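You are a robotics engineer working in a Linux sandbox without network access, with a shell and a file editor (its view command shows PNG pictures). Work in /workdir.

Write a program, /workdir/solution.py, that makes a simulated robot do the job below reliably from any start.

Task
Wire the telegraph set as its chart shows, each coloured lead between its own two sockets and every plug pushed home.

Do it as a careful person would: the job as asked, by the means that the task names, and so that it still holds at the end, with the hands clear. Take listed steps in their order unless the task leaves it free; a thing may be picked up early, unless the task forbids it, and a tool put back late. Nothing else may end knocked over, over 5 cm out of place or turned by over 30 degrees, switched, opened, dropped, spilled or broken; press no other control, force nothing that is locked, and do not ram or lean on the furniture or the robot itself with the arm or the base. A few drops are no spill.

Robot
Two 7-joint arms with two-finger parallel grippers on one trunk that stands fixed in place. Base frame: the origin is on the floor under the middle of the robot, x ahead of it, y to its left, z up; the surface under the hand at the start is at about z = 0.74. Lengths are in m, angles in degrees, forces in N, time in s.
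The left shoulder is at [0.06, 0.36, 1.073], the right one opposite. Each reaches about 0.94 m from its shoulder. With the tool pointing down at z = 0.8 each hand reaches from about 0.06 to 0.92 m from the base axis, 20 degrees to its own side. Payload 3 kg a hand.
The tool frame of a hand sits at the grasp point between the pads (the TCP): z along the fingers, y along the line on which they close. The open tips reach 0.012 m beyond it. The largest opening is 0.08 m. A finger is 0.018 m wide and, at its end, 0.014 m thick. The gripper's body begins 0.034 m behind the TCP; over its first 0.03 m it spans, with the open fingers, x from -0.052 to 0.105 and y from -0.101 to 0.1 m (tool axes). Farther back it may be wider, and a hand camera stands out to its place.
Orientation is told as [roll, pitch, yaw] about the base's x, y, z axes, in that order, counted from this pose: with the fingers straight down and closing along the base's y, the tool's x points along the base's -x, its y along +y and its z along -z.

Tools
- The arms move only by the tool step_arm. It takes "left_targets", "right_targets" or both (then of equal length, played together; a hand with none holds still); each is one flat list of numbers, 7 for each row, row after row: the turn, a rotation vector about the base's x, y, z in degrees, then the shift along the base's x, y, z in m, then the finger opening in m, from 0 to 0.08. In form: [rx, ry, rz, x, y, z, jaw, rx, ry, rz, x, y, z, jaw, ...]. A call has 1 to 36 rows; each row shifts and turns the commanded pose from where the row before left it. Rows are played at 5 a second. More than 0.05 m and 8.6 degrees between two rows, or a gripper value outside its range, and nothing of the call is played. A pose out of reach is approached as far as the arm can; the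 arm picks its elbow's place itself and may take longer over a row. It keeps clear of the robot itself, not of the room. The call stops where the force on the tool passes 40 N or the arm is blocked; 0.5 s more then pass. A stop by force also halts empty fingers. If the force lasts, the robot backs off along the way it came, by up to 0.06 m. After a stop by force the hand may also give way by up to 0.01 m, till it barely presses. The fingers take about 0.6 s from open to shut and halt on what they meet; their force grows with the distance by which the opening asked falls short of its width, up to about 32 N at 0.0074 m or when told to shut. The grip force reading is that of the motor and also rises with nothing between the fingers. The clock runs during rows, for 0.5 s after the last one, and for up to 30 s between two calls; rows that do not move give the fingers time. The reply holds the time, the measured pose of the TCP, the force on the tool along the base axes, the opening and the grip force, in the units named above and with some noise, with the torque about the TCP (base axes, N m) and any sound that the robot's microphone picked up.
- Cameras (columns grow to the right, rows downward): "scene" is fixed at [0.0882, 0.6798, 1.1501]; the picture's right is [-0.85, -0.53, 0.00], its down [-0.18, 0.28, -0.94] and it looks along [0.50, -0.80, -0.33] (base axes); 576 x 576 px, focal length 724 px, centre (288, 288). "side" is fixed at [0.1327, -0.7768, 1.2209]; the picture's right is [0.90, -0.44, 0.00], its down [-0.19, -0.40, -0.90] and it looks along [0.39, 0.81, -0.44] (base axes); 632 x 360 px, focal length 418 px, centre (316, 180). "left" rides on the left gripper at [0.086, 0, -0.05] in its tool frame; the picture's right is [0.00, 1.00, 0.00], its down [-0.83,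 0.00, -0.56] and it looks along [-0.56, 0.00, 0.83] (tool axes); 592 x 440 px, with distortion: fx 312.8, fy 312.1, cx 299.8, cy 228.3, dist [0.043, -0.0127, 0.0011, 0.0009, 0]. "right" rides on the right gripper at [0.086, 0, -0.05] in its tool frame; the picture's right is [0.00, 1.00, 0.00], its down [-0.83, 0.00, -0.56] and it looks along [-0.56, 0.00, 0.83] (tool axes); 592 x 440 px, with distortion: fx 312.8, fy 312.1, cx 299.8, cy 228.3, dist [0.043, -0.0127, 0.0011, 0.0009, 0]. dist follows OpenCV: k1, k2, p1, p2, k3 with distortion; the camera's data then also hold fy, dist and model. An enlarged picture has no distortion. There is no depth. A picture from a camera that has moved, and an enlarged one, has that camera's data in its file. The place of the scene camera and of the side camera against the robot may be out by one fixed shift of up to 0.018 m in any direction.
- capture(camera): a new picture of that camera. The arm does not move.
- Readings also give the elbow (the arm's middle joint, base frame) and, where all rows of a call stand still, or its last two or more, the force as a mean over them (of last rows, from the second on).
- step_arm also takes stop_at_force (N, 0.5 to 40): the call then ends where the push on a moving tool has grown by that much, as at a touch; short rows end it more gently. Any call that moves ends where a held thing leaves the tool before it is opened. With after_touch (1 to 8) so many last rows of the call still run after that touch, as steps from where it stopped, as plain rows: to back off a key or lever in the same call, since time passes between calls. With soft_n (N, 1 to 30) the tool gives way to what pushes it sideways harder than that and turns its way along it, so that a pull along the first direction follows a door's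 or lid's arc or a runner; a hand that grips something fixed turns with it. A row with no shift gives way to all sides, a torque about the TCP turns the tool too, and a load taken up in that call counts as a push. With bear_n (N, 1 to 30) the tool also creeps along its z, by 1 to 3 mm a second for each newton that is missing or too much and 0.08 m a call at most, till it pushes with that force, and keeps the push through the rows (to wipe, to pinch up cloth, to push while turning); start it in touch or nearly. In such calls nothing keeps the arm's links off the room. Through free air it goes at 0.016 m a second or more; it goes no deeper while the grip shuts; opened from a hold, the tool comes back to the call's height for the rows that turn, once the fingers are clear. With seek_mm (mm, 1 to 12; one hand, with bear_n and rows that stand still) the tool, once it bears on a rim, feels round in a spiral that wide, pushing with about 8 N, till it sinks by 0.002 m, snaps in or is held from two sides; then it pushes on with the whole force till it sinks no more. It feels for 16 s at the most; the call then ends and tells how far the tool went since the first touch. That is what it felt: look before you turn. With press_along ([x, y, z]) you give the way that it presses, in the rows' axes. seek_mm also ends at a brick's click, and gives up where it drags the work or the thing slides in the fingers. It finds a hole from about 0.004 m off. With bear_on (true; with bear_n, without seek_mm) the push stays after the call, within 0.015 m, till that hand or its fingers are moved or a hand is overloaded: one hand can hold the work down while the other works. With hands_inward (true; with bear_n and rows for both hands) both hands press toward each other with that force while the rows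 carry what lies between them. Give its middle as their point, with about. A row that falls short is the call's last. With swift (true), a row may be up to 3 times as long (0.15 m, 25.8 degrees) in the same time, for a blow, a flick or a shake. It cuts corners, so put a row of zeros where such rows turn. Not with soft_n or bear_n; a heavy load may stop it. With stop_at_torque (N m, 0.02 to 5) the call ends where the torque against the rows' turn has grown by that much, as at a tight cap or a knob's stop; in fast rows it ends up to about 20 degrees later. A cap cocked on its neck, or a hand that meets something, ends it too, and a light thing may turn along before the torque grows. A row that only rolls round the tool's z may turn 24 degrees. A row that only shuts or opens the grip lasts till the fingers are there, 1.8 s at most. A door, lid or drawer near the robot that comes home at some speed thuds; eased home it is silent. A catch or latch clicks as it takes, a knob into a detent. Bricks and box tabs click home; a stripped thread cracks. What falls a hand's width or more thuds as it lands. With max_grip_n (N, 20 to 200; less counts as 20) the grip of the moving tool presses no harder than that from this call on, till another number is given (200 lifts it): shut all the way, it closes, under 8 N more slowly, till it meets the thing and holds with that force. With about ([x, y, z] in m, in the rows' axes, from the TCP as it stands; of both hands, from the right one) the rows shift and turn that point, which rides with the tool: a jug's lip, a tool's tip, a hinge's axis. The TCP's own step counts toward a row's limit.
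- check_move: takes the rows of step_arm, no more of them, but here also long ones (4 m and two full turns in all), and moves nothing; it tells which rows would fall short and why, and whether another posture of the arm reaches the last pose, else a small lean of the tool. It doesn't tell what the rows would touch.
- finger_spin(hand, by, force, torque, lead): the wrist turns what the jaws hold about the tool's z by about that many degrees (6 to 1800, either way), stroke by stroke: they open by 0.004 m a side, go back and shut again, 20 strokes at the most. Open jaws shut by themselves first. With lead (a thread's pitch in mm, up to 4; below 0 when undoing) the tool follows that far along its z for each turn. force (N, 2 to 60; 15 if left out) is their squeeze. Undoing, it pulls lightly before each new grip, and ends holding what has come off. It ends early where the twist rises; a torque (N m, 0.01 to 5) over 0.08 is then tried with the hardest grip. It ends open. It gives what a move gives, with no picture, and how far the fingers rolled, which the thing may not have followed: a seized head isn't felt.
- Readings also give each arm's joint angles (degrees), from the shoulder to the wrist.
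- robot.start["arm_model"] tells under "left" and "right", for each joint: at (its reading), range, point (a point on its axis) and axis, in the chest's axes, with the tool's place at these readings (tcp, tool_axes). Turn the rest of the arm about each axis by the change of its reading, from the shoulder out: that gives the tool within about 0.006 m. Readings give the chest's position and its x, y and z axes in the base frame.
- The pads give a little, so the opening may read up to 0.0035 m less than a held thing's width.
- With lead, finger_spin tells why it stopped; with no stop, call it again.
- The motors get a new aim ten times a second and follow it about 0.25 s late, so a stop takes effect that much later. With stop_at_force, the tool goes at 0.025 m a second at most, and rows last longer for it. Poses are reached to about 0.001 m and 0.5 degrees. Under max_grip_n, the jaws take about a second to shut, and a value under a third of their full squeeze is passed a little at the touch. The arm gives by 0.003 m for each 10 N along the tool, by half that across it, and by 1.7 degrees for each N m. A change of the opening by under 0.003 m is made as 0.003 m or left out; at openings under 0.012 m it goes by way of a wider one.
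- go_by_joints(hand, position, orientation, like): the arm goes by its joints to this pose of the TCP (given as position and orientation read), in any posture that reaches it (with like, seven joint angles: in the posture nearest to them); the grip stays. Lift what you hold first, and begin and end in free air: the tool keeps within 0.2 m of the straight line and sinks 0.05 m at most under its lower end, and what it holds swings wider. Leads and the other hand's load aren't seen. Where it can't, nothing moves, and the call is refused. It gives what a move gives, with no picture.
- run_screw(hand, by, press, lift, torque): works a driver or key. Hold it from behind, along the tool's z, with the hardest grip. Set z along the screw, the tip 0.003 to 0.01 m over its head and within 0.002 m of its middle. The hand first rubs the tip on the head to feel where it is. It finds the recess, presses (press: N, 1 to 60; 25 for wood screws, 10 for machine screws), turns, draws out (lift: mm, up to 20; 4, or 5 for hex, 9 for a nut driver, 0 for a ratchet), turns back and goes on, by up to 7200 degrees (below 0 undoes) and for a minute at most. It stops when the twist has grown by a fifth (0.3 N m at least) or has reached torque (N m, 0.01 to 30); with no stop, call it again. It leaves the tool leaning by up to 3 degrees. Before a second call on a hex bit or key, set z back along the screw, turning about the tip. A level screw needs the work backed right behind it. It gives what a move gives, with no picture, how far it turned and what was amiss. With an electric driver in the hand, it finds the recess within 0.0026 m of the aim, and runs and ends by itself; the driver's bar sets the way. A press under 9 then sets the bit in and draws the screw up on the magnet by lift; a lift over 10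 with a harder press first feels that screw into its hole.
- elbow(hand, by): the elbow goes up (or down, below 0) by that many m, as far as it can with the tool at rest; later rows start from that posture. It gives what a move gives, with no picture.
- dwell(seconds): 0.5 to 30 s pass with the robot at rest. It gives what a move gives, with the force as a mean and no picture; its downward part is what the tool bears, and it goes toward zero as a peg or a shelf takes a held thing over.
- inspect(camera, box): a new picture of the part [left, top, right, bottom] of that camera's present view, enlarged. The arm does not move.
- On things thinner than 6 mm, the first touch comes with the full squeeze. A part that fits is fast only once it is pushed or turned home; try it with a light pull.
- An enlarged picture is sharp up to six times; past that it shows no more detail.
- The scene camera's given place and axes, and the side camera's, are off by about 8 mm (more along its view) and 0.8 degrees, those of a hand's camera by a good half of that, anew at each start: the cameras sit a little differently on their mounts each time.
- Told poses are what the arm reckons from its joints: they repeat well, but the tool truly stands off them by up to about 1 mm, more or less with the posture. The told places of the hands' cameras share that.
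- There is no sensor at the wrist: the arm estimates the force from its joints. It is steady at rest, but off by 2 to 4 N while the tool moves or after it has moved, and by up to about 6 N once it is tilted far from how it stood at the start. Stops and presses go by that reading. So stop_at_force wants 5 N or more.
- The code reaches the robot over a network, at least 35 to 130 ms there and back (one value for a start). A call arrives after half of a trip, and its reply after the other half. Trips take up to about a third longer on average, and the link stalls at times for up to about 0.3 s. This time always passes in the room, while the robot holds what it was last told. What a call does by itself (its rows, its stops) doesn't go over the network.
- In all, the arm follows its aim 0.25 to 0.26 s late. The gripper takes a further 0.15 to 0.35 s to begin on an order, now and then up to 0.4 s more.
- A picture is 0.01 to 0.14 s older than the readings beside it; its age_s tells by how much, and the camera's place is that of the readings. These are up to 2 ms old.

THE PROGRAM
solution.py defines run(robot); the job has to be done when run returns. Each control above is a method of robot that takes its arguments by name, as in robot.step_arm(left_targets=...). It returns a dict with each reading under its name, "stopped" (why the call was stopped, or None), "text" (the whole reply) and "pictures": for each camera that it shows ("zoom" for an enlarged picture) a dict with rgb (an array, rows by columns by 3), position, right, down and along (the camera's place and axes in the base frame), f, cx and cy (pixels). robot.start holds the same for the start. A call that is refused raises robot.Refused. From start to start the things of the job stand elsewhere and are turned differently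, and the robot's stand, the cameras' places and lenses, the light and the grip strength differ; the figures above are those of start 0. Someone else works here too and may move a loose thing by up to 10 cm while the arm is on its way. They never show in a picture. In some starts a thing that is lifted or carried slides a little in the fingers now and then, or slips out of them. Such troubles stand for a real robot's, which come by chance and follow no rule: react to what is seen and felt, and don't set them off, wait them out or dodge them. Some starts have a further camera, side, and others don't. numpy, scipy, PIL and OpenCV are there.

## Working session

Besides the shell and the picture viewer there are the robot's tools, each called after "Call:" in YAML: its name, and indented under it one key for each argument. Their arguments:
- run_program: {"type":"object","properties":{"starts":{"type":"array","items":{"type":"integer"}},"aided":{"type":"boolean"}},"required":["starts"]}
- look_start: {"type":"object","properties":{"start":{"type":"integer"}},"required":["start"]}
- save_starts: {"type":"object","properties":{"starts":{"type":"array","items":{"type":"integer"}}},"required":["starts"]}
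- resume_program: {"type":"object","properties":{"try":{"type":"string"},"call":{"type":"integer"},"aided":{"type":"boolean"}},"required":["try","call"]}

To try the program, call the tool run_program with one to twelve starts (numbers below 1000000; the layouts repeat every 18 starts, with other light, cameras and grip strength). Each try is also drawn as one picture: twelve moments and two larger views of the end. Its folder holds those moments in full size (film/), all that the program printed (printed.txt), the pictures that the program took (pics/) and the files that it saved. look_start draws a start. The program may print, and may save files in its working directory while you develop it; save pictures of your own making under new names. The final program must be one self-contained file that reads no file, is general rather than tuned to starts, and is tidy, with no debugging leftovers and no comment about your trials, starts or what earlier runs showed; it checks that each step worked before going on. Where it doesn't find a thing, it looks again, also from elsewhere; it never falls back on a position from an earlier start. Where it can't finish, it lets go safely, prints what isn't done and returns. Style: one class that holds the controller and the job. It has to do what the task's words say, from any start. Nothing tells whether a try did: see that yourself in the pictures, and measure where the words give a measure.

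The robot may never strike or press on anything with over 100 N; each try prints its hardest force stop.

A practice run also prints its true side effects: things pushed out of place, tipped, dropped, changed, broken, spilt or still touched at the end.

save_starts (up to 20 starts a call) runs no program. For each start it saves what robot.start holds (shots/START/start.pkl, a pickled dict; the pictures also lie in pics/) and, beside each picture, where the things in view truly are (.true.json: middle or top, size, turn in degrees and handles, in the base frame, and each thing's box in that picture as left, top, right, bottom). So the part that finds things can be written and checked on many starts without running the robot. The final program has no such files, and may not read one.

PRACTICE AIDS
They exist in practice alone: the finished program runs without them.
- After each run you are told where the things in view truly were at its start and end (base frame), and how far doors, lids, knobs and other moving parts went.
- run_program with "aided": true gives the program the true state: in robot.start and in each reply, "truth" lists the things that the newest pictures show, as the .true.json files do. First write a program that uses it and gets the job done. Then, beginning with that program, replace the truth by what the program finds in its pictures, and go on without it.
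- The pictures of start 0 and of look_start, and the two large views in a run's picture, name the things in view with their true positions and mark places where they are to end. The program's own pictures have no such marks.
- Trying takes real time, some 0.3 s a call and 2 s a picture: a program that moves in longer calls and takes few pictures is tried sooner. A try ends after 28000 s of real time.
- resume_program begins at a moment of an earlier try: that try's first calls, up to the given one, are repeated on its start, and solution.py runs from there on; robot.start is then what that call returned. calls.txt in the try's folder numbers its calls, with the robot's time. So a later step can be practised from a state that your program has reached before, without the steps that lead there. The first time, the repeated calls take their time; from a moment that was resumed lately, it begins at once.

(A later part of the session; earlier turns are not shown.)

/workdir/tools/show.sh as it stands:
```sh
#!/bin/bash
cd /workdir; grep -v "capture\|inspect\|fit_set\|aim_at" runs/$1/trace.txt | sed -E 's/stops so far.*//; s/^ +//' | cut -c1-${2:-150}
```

```bash
cd /workdir && tools/tr.sh 042_start210 | cut -c1-230 | grep -v "STOP.*{'': [68]}"; tools/show.sh 042_start210 150 | awk '/^#452 /,/^#475 /' | head -30
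```

```text
#33 < survey (<red [[0.554 0.196] 86 NOGRIP] [[0.516 -0.276] -94 NOGRIP]>, <yellow [[0.512 0.086] 68 NOGRIP] [[0.456 -0.375] -90 r -0.07]>, <green [[0.366 0.164] 88 l -0.03] [[0.35 -0.31] -93 r -0.06]>, <blue [[0.452 0.232] 89 l -
#33 > relay (<yellow 
#47 < course ([0.4041 -0.335 1.2589], -90, 12) ([0.4041 0.186 0.7789], 90, 12) cost [0.58, 0.61, 0.62] 595
#68 < survey (<red [[0.554 0.196] 86 NOGRIP] [[0.516 -0.276] -94 NOGRIP]>, <yellow [[0.406 0.19] 92 l -0.04] [[0.422 -0.268] -71 NOGRIP]>, <green [[0.366 0.164] 89 l -0.03] [[0.35 -0.31] -93 r -0.06]>, <blue [[0.454 0.232] 89 l -0
#68 > relay (<red 
#68 > rake (0, [[0.554 0.196] 86 m
#91 < survey (<red [[0.484 0.194] 77 l 0.11] [[0.518 -0.269] -91 NOGRIP]>, <yellow [[0.406 0.19] 93 l -0.04] [[0.422 -0.268] -71 r 0.25]>, <green [[0.366 0.164] 88 l -0.03] [[0.35 -0.31] -93 r -0.06]>, <blue [[0.452 0.232] 88 l -0
#91 > wire (<yellow 
#107 PRINT setback: the yellow plug does not lie as it seemed to
#120 < survey (<red [[0.484 0.194] 77 l 0.11] [[0.518 -0.269] -91 NOGRIP]>, <yellow [[0.406 0.19] 94 l -0.04] [[0.422 -0.268] -70 NOGRIP]>, <green [[0.366 0.164] 89 l -0.03] [[0.35 -0.31] -93 r -0.06]>, <blue [[0.452 0.232] 89 l -
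#120 > relay (<red 
#135 < course ([0.468 0.3949 1.2589], 85.9, 12) ([0.4154 -0.1235 0.7789], -96, 12) cost [1.27, 1.35, 1.43] 529
#155 < survey (<red [[0.468 0.336] 91 l -0.07] [[0.413 -0.129] -99 r 1.00]>, <yellow [[0.406 0.19] 95 l -0.04] [[0.422 -0.268] -71 NOGRIP]>, <green [[0.366 0.164] 88 l -0.03] [[0.35 -0.31] -93 r -0.06]>, <blue cov[(0)] [[0.454 0.2
#155 > wire (<red 
#178 > insert (left, 1)
#199 > insert (right, 2)
#227 < survey (<yellow [[0.404 0.192] 91 m0.89 NOGRIP] [[0.42 -0.268] -71 r 0.25]>, <green [[0.366 0.164] 86 m0.87 NOGRIP] [[0.35 -0.307] -92 r -0.06]>, <blue [[0.452 0.234] 83 l -0.05] [[0.436 -0.242] -92 r 1.04]>)
#227 > wire (<blue 
#247 > insert (right, 7)
#267 > insert (left, 5)
#295 < survey (<yellow [[0.404 0.192] 92 l -0.04] [[0.426 -0.272] -70 r 0.10]>, <green [[0.366 0.164] 87 NOGRIP] [[0.35 -0.31] -93 r -0.06]>)
#295 > wire (<yellow 
#300 PRINT setback: the yellow plug does not lie as it seemed to
#312 < survey (<yellow [[0.404 0.192] 93 l 0.96] [[0.426 -0.272] -70 r 0.10]>, <green [[0.366 0.164] 88 NOGRIP] [[0.35 -0.307] -93 r -0.06]>)
#312 > wire (<yellow 
#317 PRINT setback: the yellow plug does not lie as it seemed to
#328 < survey (<yellow [[0.404 0.192] 92 NOGRIP] [[0.428 -0.269] -70 r 0.10]>, <green [[0.366 0.164] 87 NOGRIP] [[0.35 -0.307] -93 r -0.06]>)
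#328 > relay (<yellow 
#339 < course ([0.4443 -0.409 1.2589], -79.3, 12.2) ([0.4341 0.1114 0.7789], 90, 12.2) cost [0.38, 0.42, 0.42] 590
#359 < survey (<yellow [[0.42 0.114] 80 l -0.02 loop] [[0.418 -0.35] -55 r -0.07]>, <green [[0.366 0.164] 88 l 0.27] [[0.35 -0.308] -93 r -0.06]>)
#359 > wire (<yellow 
#379 > insert (right, 6)
#397 > insert (left, 3)
#429 < survey (<green [[0.366 0.164] 88 l 0.27] [[0.35 -0.31] -92 r -0.06]>)
#429 > wire (<green 
#447 > insert (left, 0)
#469 > insert (right, 4)
#488 > check_plugs ()
#492 < plug_gaps {0:0.001455 1:-0.001 2:-9.057e-05 3:-0.000277 4:-0.001404 5:-0.001229 6:-0.0006998 7:4.325e-06} 0.3s
#492 < check_plugs {} 0.3s
#496 PRINT all four leads are wired as the chart shows, and every plug is home
#452 t720.1 {'stop_at_force': 10} l [0.5476, 0.2099, 0.7839] [0.1, -10.2, -0.3] F[-0.8, 1.1, -1.1] o0.0128 
#453 t720.9 {'stop_at_force': 10} l [0.5479, 0.2099, 0.7851] [0.0, -10.2, -0.3] F[-0.8, 1.5, -1.7] o0.0128 
#454 t723.6 {'stop_at_force': 9} l [0.5575, 0.2106, 0.785] [0.0, -10.2, -0.3] F[-0.8, 1.0, -2.0] o0.0128 
#455 t724.6  l [0.5582, 0.2101, 0.7842] [0.1, -10.1, -0.3] F[-3.2, 1.7, -2.9] o0.0128 
#456 t725.6  l [0.5591, 0.2099, 0.7831] [0.1, -10.0, -0.3] F[-4.6, 1.2, -4.1] o0.0128 
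#457 t726.7  l [0.5605, 0.2101, 0.7834] [0.1, -10.0, -0.2] F[-4.6, 1.6, -4.1] o0.0128 
#458 t727.7  l [0.5616, 0.2098, 0.783] [0.1, -10.1, -0.2] F[-6.0, 1.8, -2.1] o0.0128 
#459 t728.8  l [0.5638, 0.2098, 0.7833] [0.1, -10.0, -0.3] F[-5.3, 0.7, -3.9] o0.0128 
#460 t729.8  l [0.5649, 0.21, 0.7831] [0.1, -10.1, -0.2] F[-5.3, 1.0, -1.8] o0.0128 
#461 t730.9  l [0.5657, 0.21, 0.7828] [-0.1, -10.3, -0.6] F[-8.9, 1.4, -1.3] o0.0128 
#462 t731.9  l [0.566, 0.21, 0.7829] [0.0, -10.3, -0.5] F[-12.2, 2.6, -0.4] o0.0128 
#463 t732.9  l [0.5664, 0.2101, 0.7832] [0.0, -10.1, -0.6] F[-13.9, 1.8, -2.2] o0.0128 
#464 t734.0  l [0.5671, 0.2098, 0.7829] [0.0, -10.0, -0.6] F[-18.0, 2.9, -1.4] o0.0128 
#465 t735.0  l [0.5689, 0.2103, 0.7829] [0.0, -10.2, -0.6] F[-17.7, 2.4, 0.3] o0.0128 
#466 t736.1  l [0.569, 0.2103, 0.7829] [0.0, -10.1, -0.7] F[-19.5, 1.5, -1.4] o0.0128 
#467 t737.1  l [0.5689, 0.2104, 0.7828] [-0.1, -10.3, -0.7] F[-6.4, -0.2, -4.5] o0.0128 
< push_home True 0.0s
#468 t739.0  l [0.569, 0.2104, 0.7829] [-0.1, -10.3, -0.7] F[-2.0, 0.5, -2.0] o0.0259 
#469 t741.4  l [0.562, 0.2096, 0.9188] [-0.1, -10.3, -0.7] F[-0.1, 2.5, 0.9] o0.0259 
> insert (right, 4)
#471 t747.0  l [0.3599, 0.5995, 1.0189] [0.3, -0.4, 0.1] F[1.4, -0.5, -1.1] o0.0259 r [0.5178, -0.0806, 0.8413] [0.3, -11.8, -0.5] F[-2.1, 1.8, -0.6] 
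< fit_held_plug ([ 0.0152 -0.0003 -0.0121], -10.76, 1.098) 0.6s
#474 t752.6 {'stop_at_force': 10} r [0.5536, -0.0502, 0.782] [0.0, -10.9, -0.4] F[0.6, -0.6, -1.8] o0.0126 
#475 t753.4 {'stop_at_force': 10} r [0.5533, -0.05, 0.782] [-0.5, -10.7, -0.3] F[0.4, -0.2, -1.6] o0.0126 
```

```bash
cd /workdir && ls && wc -l src/* && cat src/a_head.py
```

```text
__pycache__
pics
runs
shots
solution.py
src
start0
tmp
tools
  278 src/a_head.py
  152 src/b_table.py
 1001 src/c_class.py
   94 src/z_dev.py
 1525 total
"""Wires the telegraph set as its chart shows.

The robot finds the set and calibrates both hand cameras on its sockets, reads the chart, and then
works lead by lead: it maps the table, lays a lead out anew if it cannot be lifted as it lies, lifts
it by both plugs and pushes them home.  It looks again after every step and goes on from what it
sees.  Lengths are in m, angles in degrees, forces in N.
"""

from collections import Counter, namedtuple
from itertools import combinations, product
from types import SimpleNamespace

import cv2
import numpy as np
from scipy.ndimage import median_filter
from scipy.optimize import least_squares, minimize
from scipy.sparse import coo_matrix
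from scipy.sparse.csgraph import dijkstra
from scipy.spatial.transform import Rotation
from scipy.stats import theilslopes

SIDE = {"left": 1, "right": -1}
OTHER = {"left": "right", "right": "left"}
UP = np.array([0.0, 0.0, 1.0])

# The leads' colours, and their log(R/G), log(B/G) less that of the wooden table.
COLOURS = ("red", "yellow", "green", "blue")
CHROMA = np.array([[1.15, 0.2], [0.1, -1.4], [-1.05, -0.28], [-0.75, 1.13]])
COLOUR_FLOOR = np.array([0.3, 0.25, 0.3, 0.48])
THIN_BOOST = np.array([0.2, 0.0, 0.3, 0.8])     # makes up for the colour that a thin cable loses in a soft picture

# The set.  Its frame lies in the middle of the row of sockets: x into the set, y to the left.
SOCKET_NAMES = ("BATTERY -", "BATTERY +", "KEY 1", "KEY 2", "NEEDLE 1", "NEEDLE 2", "SOUNDER 1", "SOUNDER 2")
BOX_PITCH = 0.130
SOCKET_Y = np.array([(1.5 - k // 2) * BOX_PITCH + (0.5 - k % 2) * 0.058 for k in range(8)])
SOCKET_HEIGHT = 0.034
SET_DEPTH, BOARD_HALF_WIDTH, BOXES_HALF_WIDTH = 0.125, 0.265, 0.252
DIAL = np.array([0.047, -BOX_PITCH / 2, 0.09])      # a point high on the face of the needle's dial

# A lead.
PIN, BARREL, SLEEVE = 0.014, 0.026, 0.010
BARREL_RADIUS = 0.007
CABLE, LEAD = 0.43, 0.48
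OVERHANG = 0.055       # of a hanging cable behind the hand that holds its plug
CABLE_TOP = 0.0045     # fingertips this high above the table do not catch a cable that lies on it

# Distance and height of the hand, in lead lengths, on its way to lay a hanging lead out straight.
LAYING_ARC = np.array([[0.0, 0.97], [0.25, 0.93], [0.46, 0.82], [0.71, 0.61], [0.9, 0.31], [0.98, 0.08]])

# The hand.
TILT = 12.0            # forward lean with a plug, which keeps the gripper's body off the set's top
OPENING = 0.026
GRIP_BEHIND = 0.006    # of the TCP behind the middle of the barrel
TIP_DROP = 0.0136      # of the fingertips below the TCP
SAFE_HEIGHT = 0.18     # of the TCP above the table, clear of everything that stands on it
ARM_GIVE = 0.0003      # for each newton of push
REST_POSTURE = np.array([0.0, -28.0, 0.0, 158.0, 0.0, 50.0, 0.0])
PLUG_WIDTHS, CABLE_WIDTHS = (0.0112, 0.0145), (0.0008, 0.0075)

CELL = 0.001           # of the table maps
MOST_STEPS = 32

Pose = namedtuple("Pose", "place yaw tilt")
Plug = namedtuple("Plug", "place yaw match")
Grip = namedtuple("Grip", "cost hand pose")


# ---------------------------------------------------------------------------------- geometry

def heading(yaw):
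    return np.array([np.cos(np.radians(yaw)), np.sin(np.radians(yaw)), 0.0])


def pitched(pitch):
    return np.array([np.cos(np.radians(pitch)), 0.0, np.sin(np.radians(pitch))])


def yaw_of(vector):
    return np.degrees(np.arctan2(vector[1], vector[0]))


def wrap(angle):
    return (angle + 180.0) % 360.0 - 180.0


def wrist_yaw(hand, yaw):
    """The yaw as this hand's wrist turns to it: farther inward than outward."""
    return wrap(yaw + 10 * SIDE[hand]) - 10 * SIDE[hand]


def turn_of(pose):
    """Turn of a hand, whose frame has x ahead, y to the left and z up while the fingers point down."""
    return Rotation.from_euler("yz", [-pose.tilt, pose.yaw], degrees=True)


def shifted(pose, by):
    return pose._replace(place=pose.place + by)


def grid(*axes):
    return np.array(list(product(*axes)), float)


def spread(place, yaw, offsets):
    """Level offsets (ahead, to the left) from a place with a heading, as points."""
    return place + offsets[:, :1] * heading(yaw) + offsets[:, 1:] * heading(yaw + 90)


def set_points(set_pose, points):
    """Points of the set's frame in the base frame; set_pose is x, y, z, yaw and the slope of the row."""
    return set_pose[:3] + Rotation.from_euler("xz", set_pose[[4, 3]], degrees=True).apply(points)


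def socket_places(set_pose):
    return set_points(set_pose, np.outer(SOCKET_Y, [0, 1, 0]))


# What the open fingers cover as seen from above, and the gripper's outline in the hand's frame.
FINGERS = grid(np.arange(-0.010, 0.0111, 0.003), np.arange(-0.028, 0.0281, 0.004))
CAMERA = grid(np.arange(-0.105, -0.02, 0.01), [-0.022, 0.0, 0.022], [0.1])
BODY = np.vstack([grid([-0.03, 0.0, 0.03], np.linspace(-0.101, 0.101, 15), [0.05]),
                  grid([0.052], [-0.017, 0.017], [0.034]), CAMERA])

# Outlines of the set, and of a plug in a socket at its middle.
SET_CORNERS = np.vstack([grid([-0.002, SET_DEPTH], [-0.268, 0.268], [-SOCKET_HEIGHT, 0.031]),
                         grid([0.03, 0.1], [-0.25, 0.25], [0.115])])
PLUG_CORNERS = grid([0, -BARREL - SLEEVE], [-0.01, 0.01], [-0.01, 0.01])


# ---------------------------------------------------------------------------------- pictures

def camera_axes(picture):
    left, _, right = np.linalg.svd(np.array([picture["right"], picture["down"], picture["along"]], float))
    return left @ right


def remounted(view, mount):
    """The view with a correction of its camera's mount: a shift and a turn in the hand's frame."""
    centre = view.told_centre + view.hand_turn @ mount[:3]
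    axes = Rotation.from_rotvec(view.hand_turn @ mount[3:]).apply(view.told_axes)
    return SimpleNamespace(**{**vars(view), "centre": centre, "axes": axes})


def project(view, points):
    pixels = (points - view.centre) @ (view.lens @ view.axes).T
    return pixels[..., :2] / pixels[..., 2:]


def rectify(view, image, corner, across, down, size):
    """The image of a view on a plane grid with the given corner and steps."""
    homography = view.lens @ view.axes @ np.column_stack([across, down, corner - view.centre])
    return cv2.warpPerspective(image, homography, size, flags=cv2.INTER_LINEAR | cv2.WARP_INVERSE_MAP)


def silhouette(view, points):
    """Mask of the convex body with these corners."""
    mask = np.zeros(view.rgb.shape[:2], np.uint8)
    cv2.fillConvexPoly(mask, cv2.convexHull(project(view, points).round().astype(np.int32)), 1)
    return mask


def disc(diameter):
    return cv2.getStructuringElement(cv2.MORPH_ELLIPSE, (diameter, diameter))


def opened(mask, diameter):
    """The mask without the parts that are thinner than diameter."""
    return cv2.morphologyEx(mask.astype(np.uint8), cv2.MORPH_OPEN, disc(diameter)) > 0


def pieces_of(mask, gap):
    """Numbers the connected pieces of a mask, bridging small gaps."""
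    return cv2.connectedComponents(cv2.dilate(mask.astype(np.uint8), disc(gap)))[1]


def chroma_of(rgb):
    smooth = cv2.GaussianBlur(rgb.astype(np.float32), (0, 0), 0.6) + 4
    return np.log(smooth[..., [0, 2]] / smooth[..., [1]])


def colour_scores(rgb, table_chroma):
    """For each lead colour, how far a pixel's chroma lies on the way from the table's (0) to it (1)."""
    chroma = chroma_of(rgb) - table_chroma
    scale = (CHROMA ** 2).sum(1)
    along, aside = chroma @ CHROMA.T / scale, chroma @ (CHROMA[:, ::-1] * [1, -1]).T / scale
    return (along - 0.7 * np.abs(aside)).astype(np.float32)


def colour_labels(scores):
    """Index of the lead colour that each pixel has, or -1."""
    excess = scores - COLOUR_FLOOR
    return np.where(excess.max(-1) > 0, excess.argmax(-1), -1)


def peak(response):
    """Height and place (column, row) of the maximum; a maximum on the border has no height."""
    _, height, _, (col, row) = cv2.minMaxLoc(response)
    if not (0 < col < response.shape[1] - 1 and 0 < row < response.shape[0] - 1):
        return 0.0, np.array([col, row], float)
    lines = response[row, col - 1:col + 2], response[row - 1:row + 2, col]
    return height, np.array([col, row]) + [0.5 * (a - c) / (a - 2 * b + c - 1e-9) for a, b, c in lines]


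# ---------------------------------------------------------------------------------- the set and its chart

def search_set(view, socket_z):
    """Best match of the four light panels in a view, and the set's pose for it."""
    step = 0.004
    y, z = np.meshgrid(np.arange(-0.272, 0.2721, step), np.arange(0.040, -0.0281, -step))
    across = np.clip((0.055 - np.abs(y % BOX_PITCH - BOX_PITCH / 2)) / step + 0.5, 0, 1) * (np.abs(y) < 2 * BOX_PITCH)
    panels = (across * np.clip((0.023 - np.abs(z - 0.0065)) / step + 0.5, 0, 1)).astype(np.float32)
    light = cv2.GaussianBlur(np.sqrt(view.rgb[..., 1].astype(np.float32)), (0, 0), 1.0)
    best = 0.0, None
    for yaw, x in product(np.arange(-36, 36.1, 2), np.arange(0.42, 0.92, 0.005)):
        left = heading(yaw + 90)
        corner = np.array([x, 0, socket_z + 0.040]) - 0.6 * left
        strip = rectify(view, light, corner, step * left, -step * UP, (301, len(panels)))
        response = cv2.matchTemplate(strip, panels, cv2.TM_CCOEFF_NORMED)[0]
        if response.max() > best[0]:
            middle = corner + (response.argmax() * step + 0.272) * left
            best = response.max(), np.array([middle[0], middle[1], socket_z, yaw, 0.0])
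    return best


def find_rings(view, set_pose, sockets, reach):
    """Pixels of the brass rings that show within reach of where these sockets are expected."""
    step, half = 0.00025, 36
    radius = np.hypot(*np.mgrid[-half:half + 1, -half:half + 1]) * step
    ring = np.where(radius < 0.002, -0.2, np.clip((radius - 0.007) / 0.0005 + 0.5, 0, 1)).astype(np.float32)
    light = view.rgb[..., 1:].astype(np.float32).sum(-1)
    margin = int(reach / step)
    size = 2 * (margin + half) + 1
    across, down = step * heading(set_pose[3] + 90), -step * UP
    found = {}
    for socket in sockets:
        place = socket_places(set_pose)[socket]
        patch = rectify(view, light, place - (margin + half) * (across + down), across, down, (size, size))
        match, (col, row) = peak(cv2.matchTemplate(patch, ring, cv2.TM_CCOEFF_NORMED))
        pixel = project(view, place + (col - margin) * across + (row - margin) * down)
        if match > 0.8 and np.all((pixel > 14) & (pixel < np.array(light.shape[::-1]) - 14)):
            found[socket] = pixel
    return found


def chart_dots(view, table_chroma):
    """Round dots of the leads' colours on light paper, as rows of column, row, radius and colour."""
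    labels = colour_labels(colour_scores(view.rgb, table_chroma) - [0.0, 0.08, 0.0, 0.1])
    light = view.rgb.min(-1)
    paper = (labels < 0) & (light > 0.55 * cv2.dilate(light, disc(25))) & (light > 45)
    around = np.array([heading(angle)[:2] for angle in range(0, 360, 10)])
    dots = []
    for colour in range(len(COLOURS)):
        depth = cv2.distanceTransform((labels == colour).astype(np.uint8), cv2.DIST_L2, cv2.DIST_MASK_PRECISE)
        tops = (depth >= cv2.dilate(depth, disc(15))) & (depth > 2.5)
        for centre in cv2.connectedComponentsWithStats(cv2.dilate(tops.astype(np.uint8), disc(5)))[3][1:]:
            radius = cv2.getRectSubPix(depth, (3, 3), tuple(centre)).max()
            cols, rows = (centre + around * (1.4 * radius + 2)).round().astype(int).T
            inside = (cols >= 0) & (cols < light.shape[1]) & (rows >= 0) & (rows < light.shape[0])
            if inside.all() and paper[rows, cols].mean() > 0.68:
                dots.append([*centre, radius, colour])
    return np.array(dots).reshape(-1, 4)


def read_chart(view, table_chroma):
    """Colour of each socket, from the chart's row of eight dots, or None."""
    dots = chart_dots(view, table_chroma)
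    for first, last in combinations(dots[np.argsort(-dots[:, 0])], 2):
        span = last[:2] - first[:2]
        offsets = dots[:, :2] - first[:2]
        along, aside = offsets @ span / (span @ span), offsets @ [span[1], -span[0]] / (span @ span)
        in_row = (np.abs(aside) < 0.015) & (np.abs(along - 0.5) < 0.51)
        if in_row.sum() != 8:
            continue
        colours = dots[in_row, 3][np.argsort(along[in_row])].astype(int)
        gaps = np.diff(np.sort(along[in_row]))
        if np.array_equal(np.bincount(colours), [2, 2, 2, 2]) and gaps.max() < 2.2 * gaps.min():
            return [int(colour) for colour in colours]
    return None
```

```bash
cd /workdir && cat src/b_table.py
```

```text
# ---------------------------------------------------------------------------------- the leads

def cells_of(table, points):
    """Rows and columns of points in a map of the table."""
    index = ((np.atleast_2d(points) - table.corner)[:, :2] / CELL).round().astype(int)
    return tuple(np.clip(index, 0, np.array(table.labels.shape) - 1).T)


def place_of(table, cells):
    """Points for rows and columns of a map of the table."""
    return table.corner + CELL * np.asarray(cells, float) @ np.eye(3)[:2]


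def distance_to(mask):
    return cv2.distanceTransform((~mask).astype(np.uint8), cv2.DIST_L2, 5) * CELL


def find_edge(view, corner):
    """How far ahead the wooden table begins beside the greyer floor, searched from corner on; or None."""
    strip = rectify(view, view.rgb, corner + [0, view.centre[1] - 0.25, 0], [0, CELL, 0], [CELL, 0, 0], (500, 260))
    first = np.argmax(np.mean(strip.max(-1) > 0, axis=1) > 0.9) + 3
    greyness = median_filter(np.median(chroma_of(strip[first:]) @ [-1, 1], axis=1), 31, mode="mirror")
    steps = np.flatnonzero(greyness[:-10] - greyness[10:] > 0.08)
    return corner[0] + CELL * (first + steps[-1]) if len(steps) else None


def fit_plug(table, colour, near):
    """The plug of this colour that best matches the map within 0.01 of a point."""
    ahead, aside = np.meshgrid(np.arange(-28, 19) * CELL, np.arange(-12, 13) * CELL)
    radius = np.interp(ahead, [-0.0235, -0.0225, -0.0135, -0.0125], [0.002, 0.00275, 0.004, BARREL_RADIUS])
    inside = np.minimum(radius - np.abs(aside), BARREL / 2 - ahead)
    shape = np.clip(inside / 0.0015 + 0.5, 0, 1).astype(np.float32)
    score = np.clip(table.scores[..., colour], COLOUR_FLOOR[colour] - 0.2, 0.75).astype(np.float32)

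    def matches(row, col, yaw, margin):
        cos, sin, _ = heading(yaw)
        turn = np.array([[sin, cos], [cos, -sin]])
        warp = np.column_stack([turn, [col, row] - turn @ [28 + margin, 12 + margin]])
        patch = cv2.warpAffine(score, warp, (47 + 2 * margin, 25 + 2 * margin),
                               flags=cv2.INTER_LINEAR | cv2.WARP_INVERSE_MAP, borderMode=cv2.BORDER_REPLICATE)
        return cv2.matchTemplate(patch, shape, cv2.TM_CCOEFF_NORMED)

    cell = (near - table.corner)[:2] / CELL
    yaw = max(range(0, 360, 12), key=lambda yaw: matches(*cell, yaw, 10).max())
    offset = np.array(cv2.minMaxLoc(matches(*cell, yaw, 10))[3]) - 10.0
    start = np.append(spread(np.append(cell, 0), yaw, offset[None])[0, :2], yaw)
    best = minimize(lambda x: -matches(*x, 0).item(), start, method="Nelder-Mead",
                    options={"initial_simplex": start + np.vstack([np.zeros(3), np.diag([1, 1, 5])]), "xatol": 0.05})
    return Plug(place_of(table, best.x[:2]), wrap(best.x[2]), -best.fun)


def find_plugs(table, colour):
    """Loose plugs of a colour, the best matches first.  Each has a cable on it, or the set right behind it."""
    own = (table.labels == colour) & ~table.on_plugged
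    filled = cv2.GaussianBlur(own.astype(np.float32), (0, 0), 5)
    tops = (filled > 0.5) & (filled >= cv2.dilate(filled, np.ones((21, 21), np.uint8)))
    pieces = pieces_of(table.labels >= 0, 5)
    thin = own & (filled < 0.45)
    barrel = grid(np.arange(-0.01, 0.011, 0.002), np.arange(-0.004, 0.005, 0.002))
    behind = grid(np.arange(-0.055, -0.02, 0.005), [-0.01, 0.0, 0.01])
    plugs = []
    for cell in cv2.connectedComponentsWithStats(tops.astype(np.uint8))[3][1:, ::-1]:
        plug = fit_plug(table, colour, place_of(table, cell))
        strength = np.median(table.scores[..., colour][cells_of(table, spread(plug.place, plug.yaw, barrel))])
        cable = place_of(table, np.argwhere(thin & (pieces == pieces[cells_of(table, plug.place)])))
        has_cable = (np.linalg.norm(cable - plug.place, axis=1) > 0.05).sum() > 15
        at_set = plug.match > 0.8 and table.on_set[cells_of(table, spread(plug.place, plug.yaw, behind))].any()
        is_new = all(np.linalg.norm(plug.place - other.place) > 0.011 for other in plugs)
        if plug.match > 0.68 and strength > 0.52 and is_new and (has_cable or at_set):
            plugs.append(plug)
    plugs.sort(key=lambda plug: -plug.match)
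    return [plug for plug in plugs if np.linalg.norm(plug.place - plugs[0].place) < LEAD + 0.02]


def trace_cable(table, colour, start, end=None):
    """Points every 0.005 along a cable from start to end, or else to the farthest place where it shows."""
    labels = table.labels[::2, ::2]
    own = np.clip(table.scores[::2, ::2, colour], 0, 1)
    cost = np.select([labels == colour, labels >= 0, ~table.open[::2, ::2]], [2.0 - own, 4.0, 6.0], 25.0)
    nodes = np.arange(cost.size).reshape(cost.shape)
    pairs = ((nodes[:, :-1], nodes[:, 1:], 1.0), (nodes[:-1], nodes[1:], 1.0),
             (nodes[:-1, :-1], nodes[1:, 1:], 1.414), (nodes[:-1, 1:], nodes[1:, :-1], 1.414))
    first, second = (np.concatenate([pair[k].ravel() for pair in pairs]) for k in (0, 1))
    weights = np.concatenate([(cost.flat[a] + cost.flat[b]).ravel() * length / 2 for a, b, length in pairs])

    def node(point):
        return nodes[tuple(index[0] // 2 for index in cells_of(table, point))]

    graph = coo_matrix((weights, (first, second)), shape=(cost.size, cost.size))
    effort, before = dijkstra(graph, directed=False, indices=node(start), return_predecessors=True)
    if end is None:
        pieces = pieces_of(labels >= 0, 5).ravel()
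        path = [np.argmax(effort * (labels.ravel() == colour) * (pieces == pieces[node(start)]))]
    else:
        path = [node(end)]
    while before[path[-1]] >= 0:
        path.append(before[path[-1]])
    points = place_of(table, 2 * np.column_stack(np.unravel_index(path[::-1], cost.shape)))
    points[2:-2] = (points[:-4] + points[1:-3] + points[2:-2] + points[3:-1] + points[4:])[:len(points[2:-2])] / 5
    length = np.append(0, np.cumsum(np.linalg.norm(np.diff(points, axis=0), axis=1)))
    stations = np.arange(0, (min(length[-1], LEAD) if end is None else length[-1]) + 0.002, 0.005)
    return np.column_stack([np.interp(stations, length, axis) for axis in points.T])


def fit_held_plug(view, table_chroma, colour):
    """Front of the barrel and upward pitch of a plug between the fingers, from a view in the hand's frame."""
    image = cv2.GaussianBlur(np.sqrt(view.rgb.astype(np.float32)), (0, 0), 1.5)
    slopes = np.stack([cv2.Sobel(image, cv2.CV_32F, *order, ksize=3) / 8 for order in ((1, 0), (0, 1))], -1)
    own = cv2.blur((colour_labels(colour_scores(view.rgb, table_chroma)) == colour).astype(np.float32), (5, 5))

    def rim(centres, pitch, radius, angles):
        """Pixels on circles round the plug's axis, and the outward directions there."""
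        angles = np.radians(angles)
        outward = np.outer(np.cos(angles), pitched(pitch + 90)) + np.outer(np.sin(angles), [0, 1, 0])
        pixels = project(view, centres[..., None, :] + radius * outward)
        normals = pixels - project(view, centres)[..., None, :]
        cols, rows = np.moveaxis(np.clip(pixels.round(), 0, np.array(own.shape[::-1]) - 1).astype(int), -1, 0)
        return (rows, cols), normals / np.linalg.norm(normals, axis=-1, keepdims=True)

    def edge(*circle):
        cells, normals = rim(*circle)
        contrast = np.linalg.norm(np.einsum("...cd,...d->...c", slopes[cells], normals), axis=-1)
        return (contrast / (contrast + 0.15)).mean(-1)

    def rear_match(rear, pitch):
        angles = np.linspace(-150, 150, 61)
        return edge(rear, pitch, 0.0069, angles) + 0.3 * own[rim(rear, pitch, 0.0056, angles)[0]].mean(-1)

    def pitch_match(rear, pitch):
        """How well the sleeve's end matches, and the barrel's front as far as it shows past its rear."""
        front = rear + BARREL * pitched(pitch)
        front_row, rear_row = (project(view, end + 0.0069 * pitched(pitch + 90))[1] for end in (front, rear))
        shown = np.clip((front_row - rear_row - 5) / 5, 0, 1)
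        sleeve = edge(rear - SLEEVE * pitched(pitch), pitch, 0.0026, np.linspace(-105, 105, 43))
        return 0.7 * sleeve + 0.5 * shown * (edge(front, pitch, 0.0069, np.linspace(-50, 50, 31)) - 0.5)

    def misfit(x):
        return -rear_match(x[:3] / 1000, x[3]) - pitch_match(x[:3] / 1000, x[3])

    rears = grid(np.arange(-20, 4.1, 0.8), np.arange(-2.8, 3, 0.4), np.arange(-16, 4.1, 0.4)) / 1000
    rear = rears[np.argmax(np.concatenate([rear_match(part, -TILT) for part in np.array_split(rears, 12)]))]
    fits = []
    for pitch in range(-33, 13, 3):
        start = np.append(rear * 1000, pitch)
        simplex = start + np.vstack([np.zeros(4), np.diag([0.6, 0.2, 0.3, 1.5])])
        fits.append(minimize(misfit, start, method="Nelder-Mead",
                             options={"initial_simplex": simplex, "xatol": 0.02, "fatol": 0.002}).x)
    best = min(fits, key=misfit)
    rear, pitch = best[:3] / 1000, best[3]
    return rear + BARREL * pitched(pitch), pitch, rear_match(rear, pitch)
```

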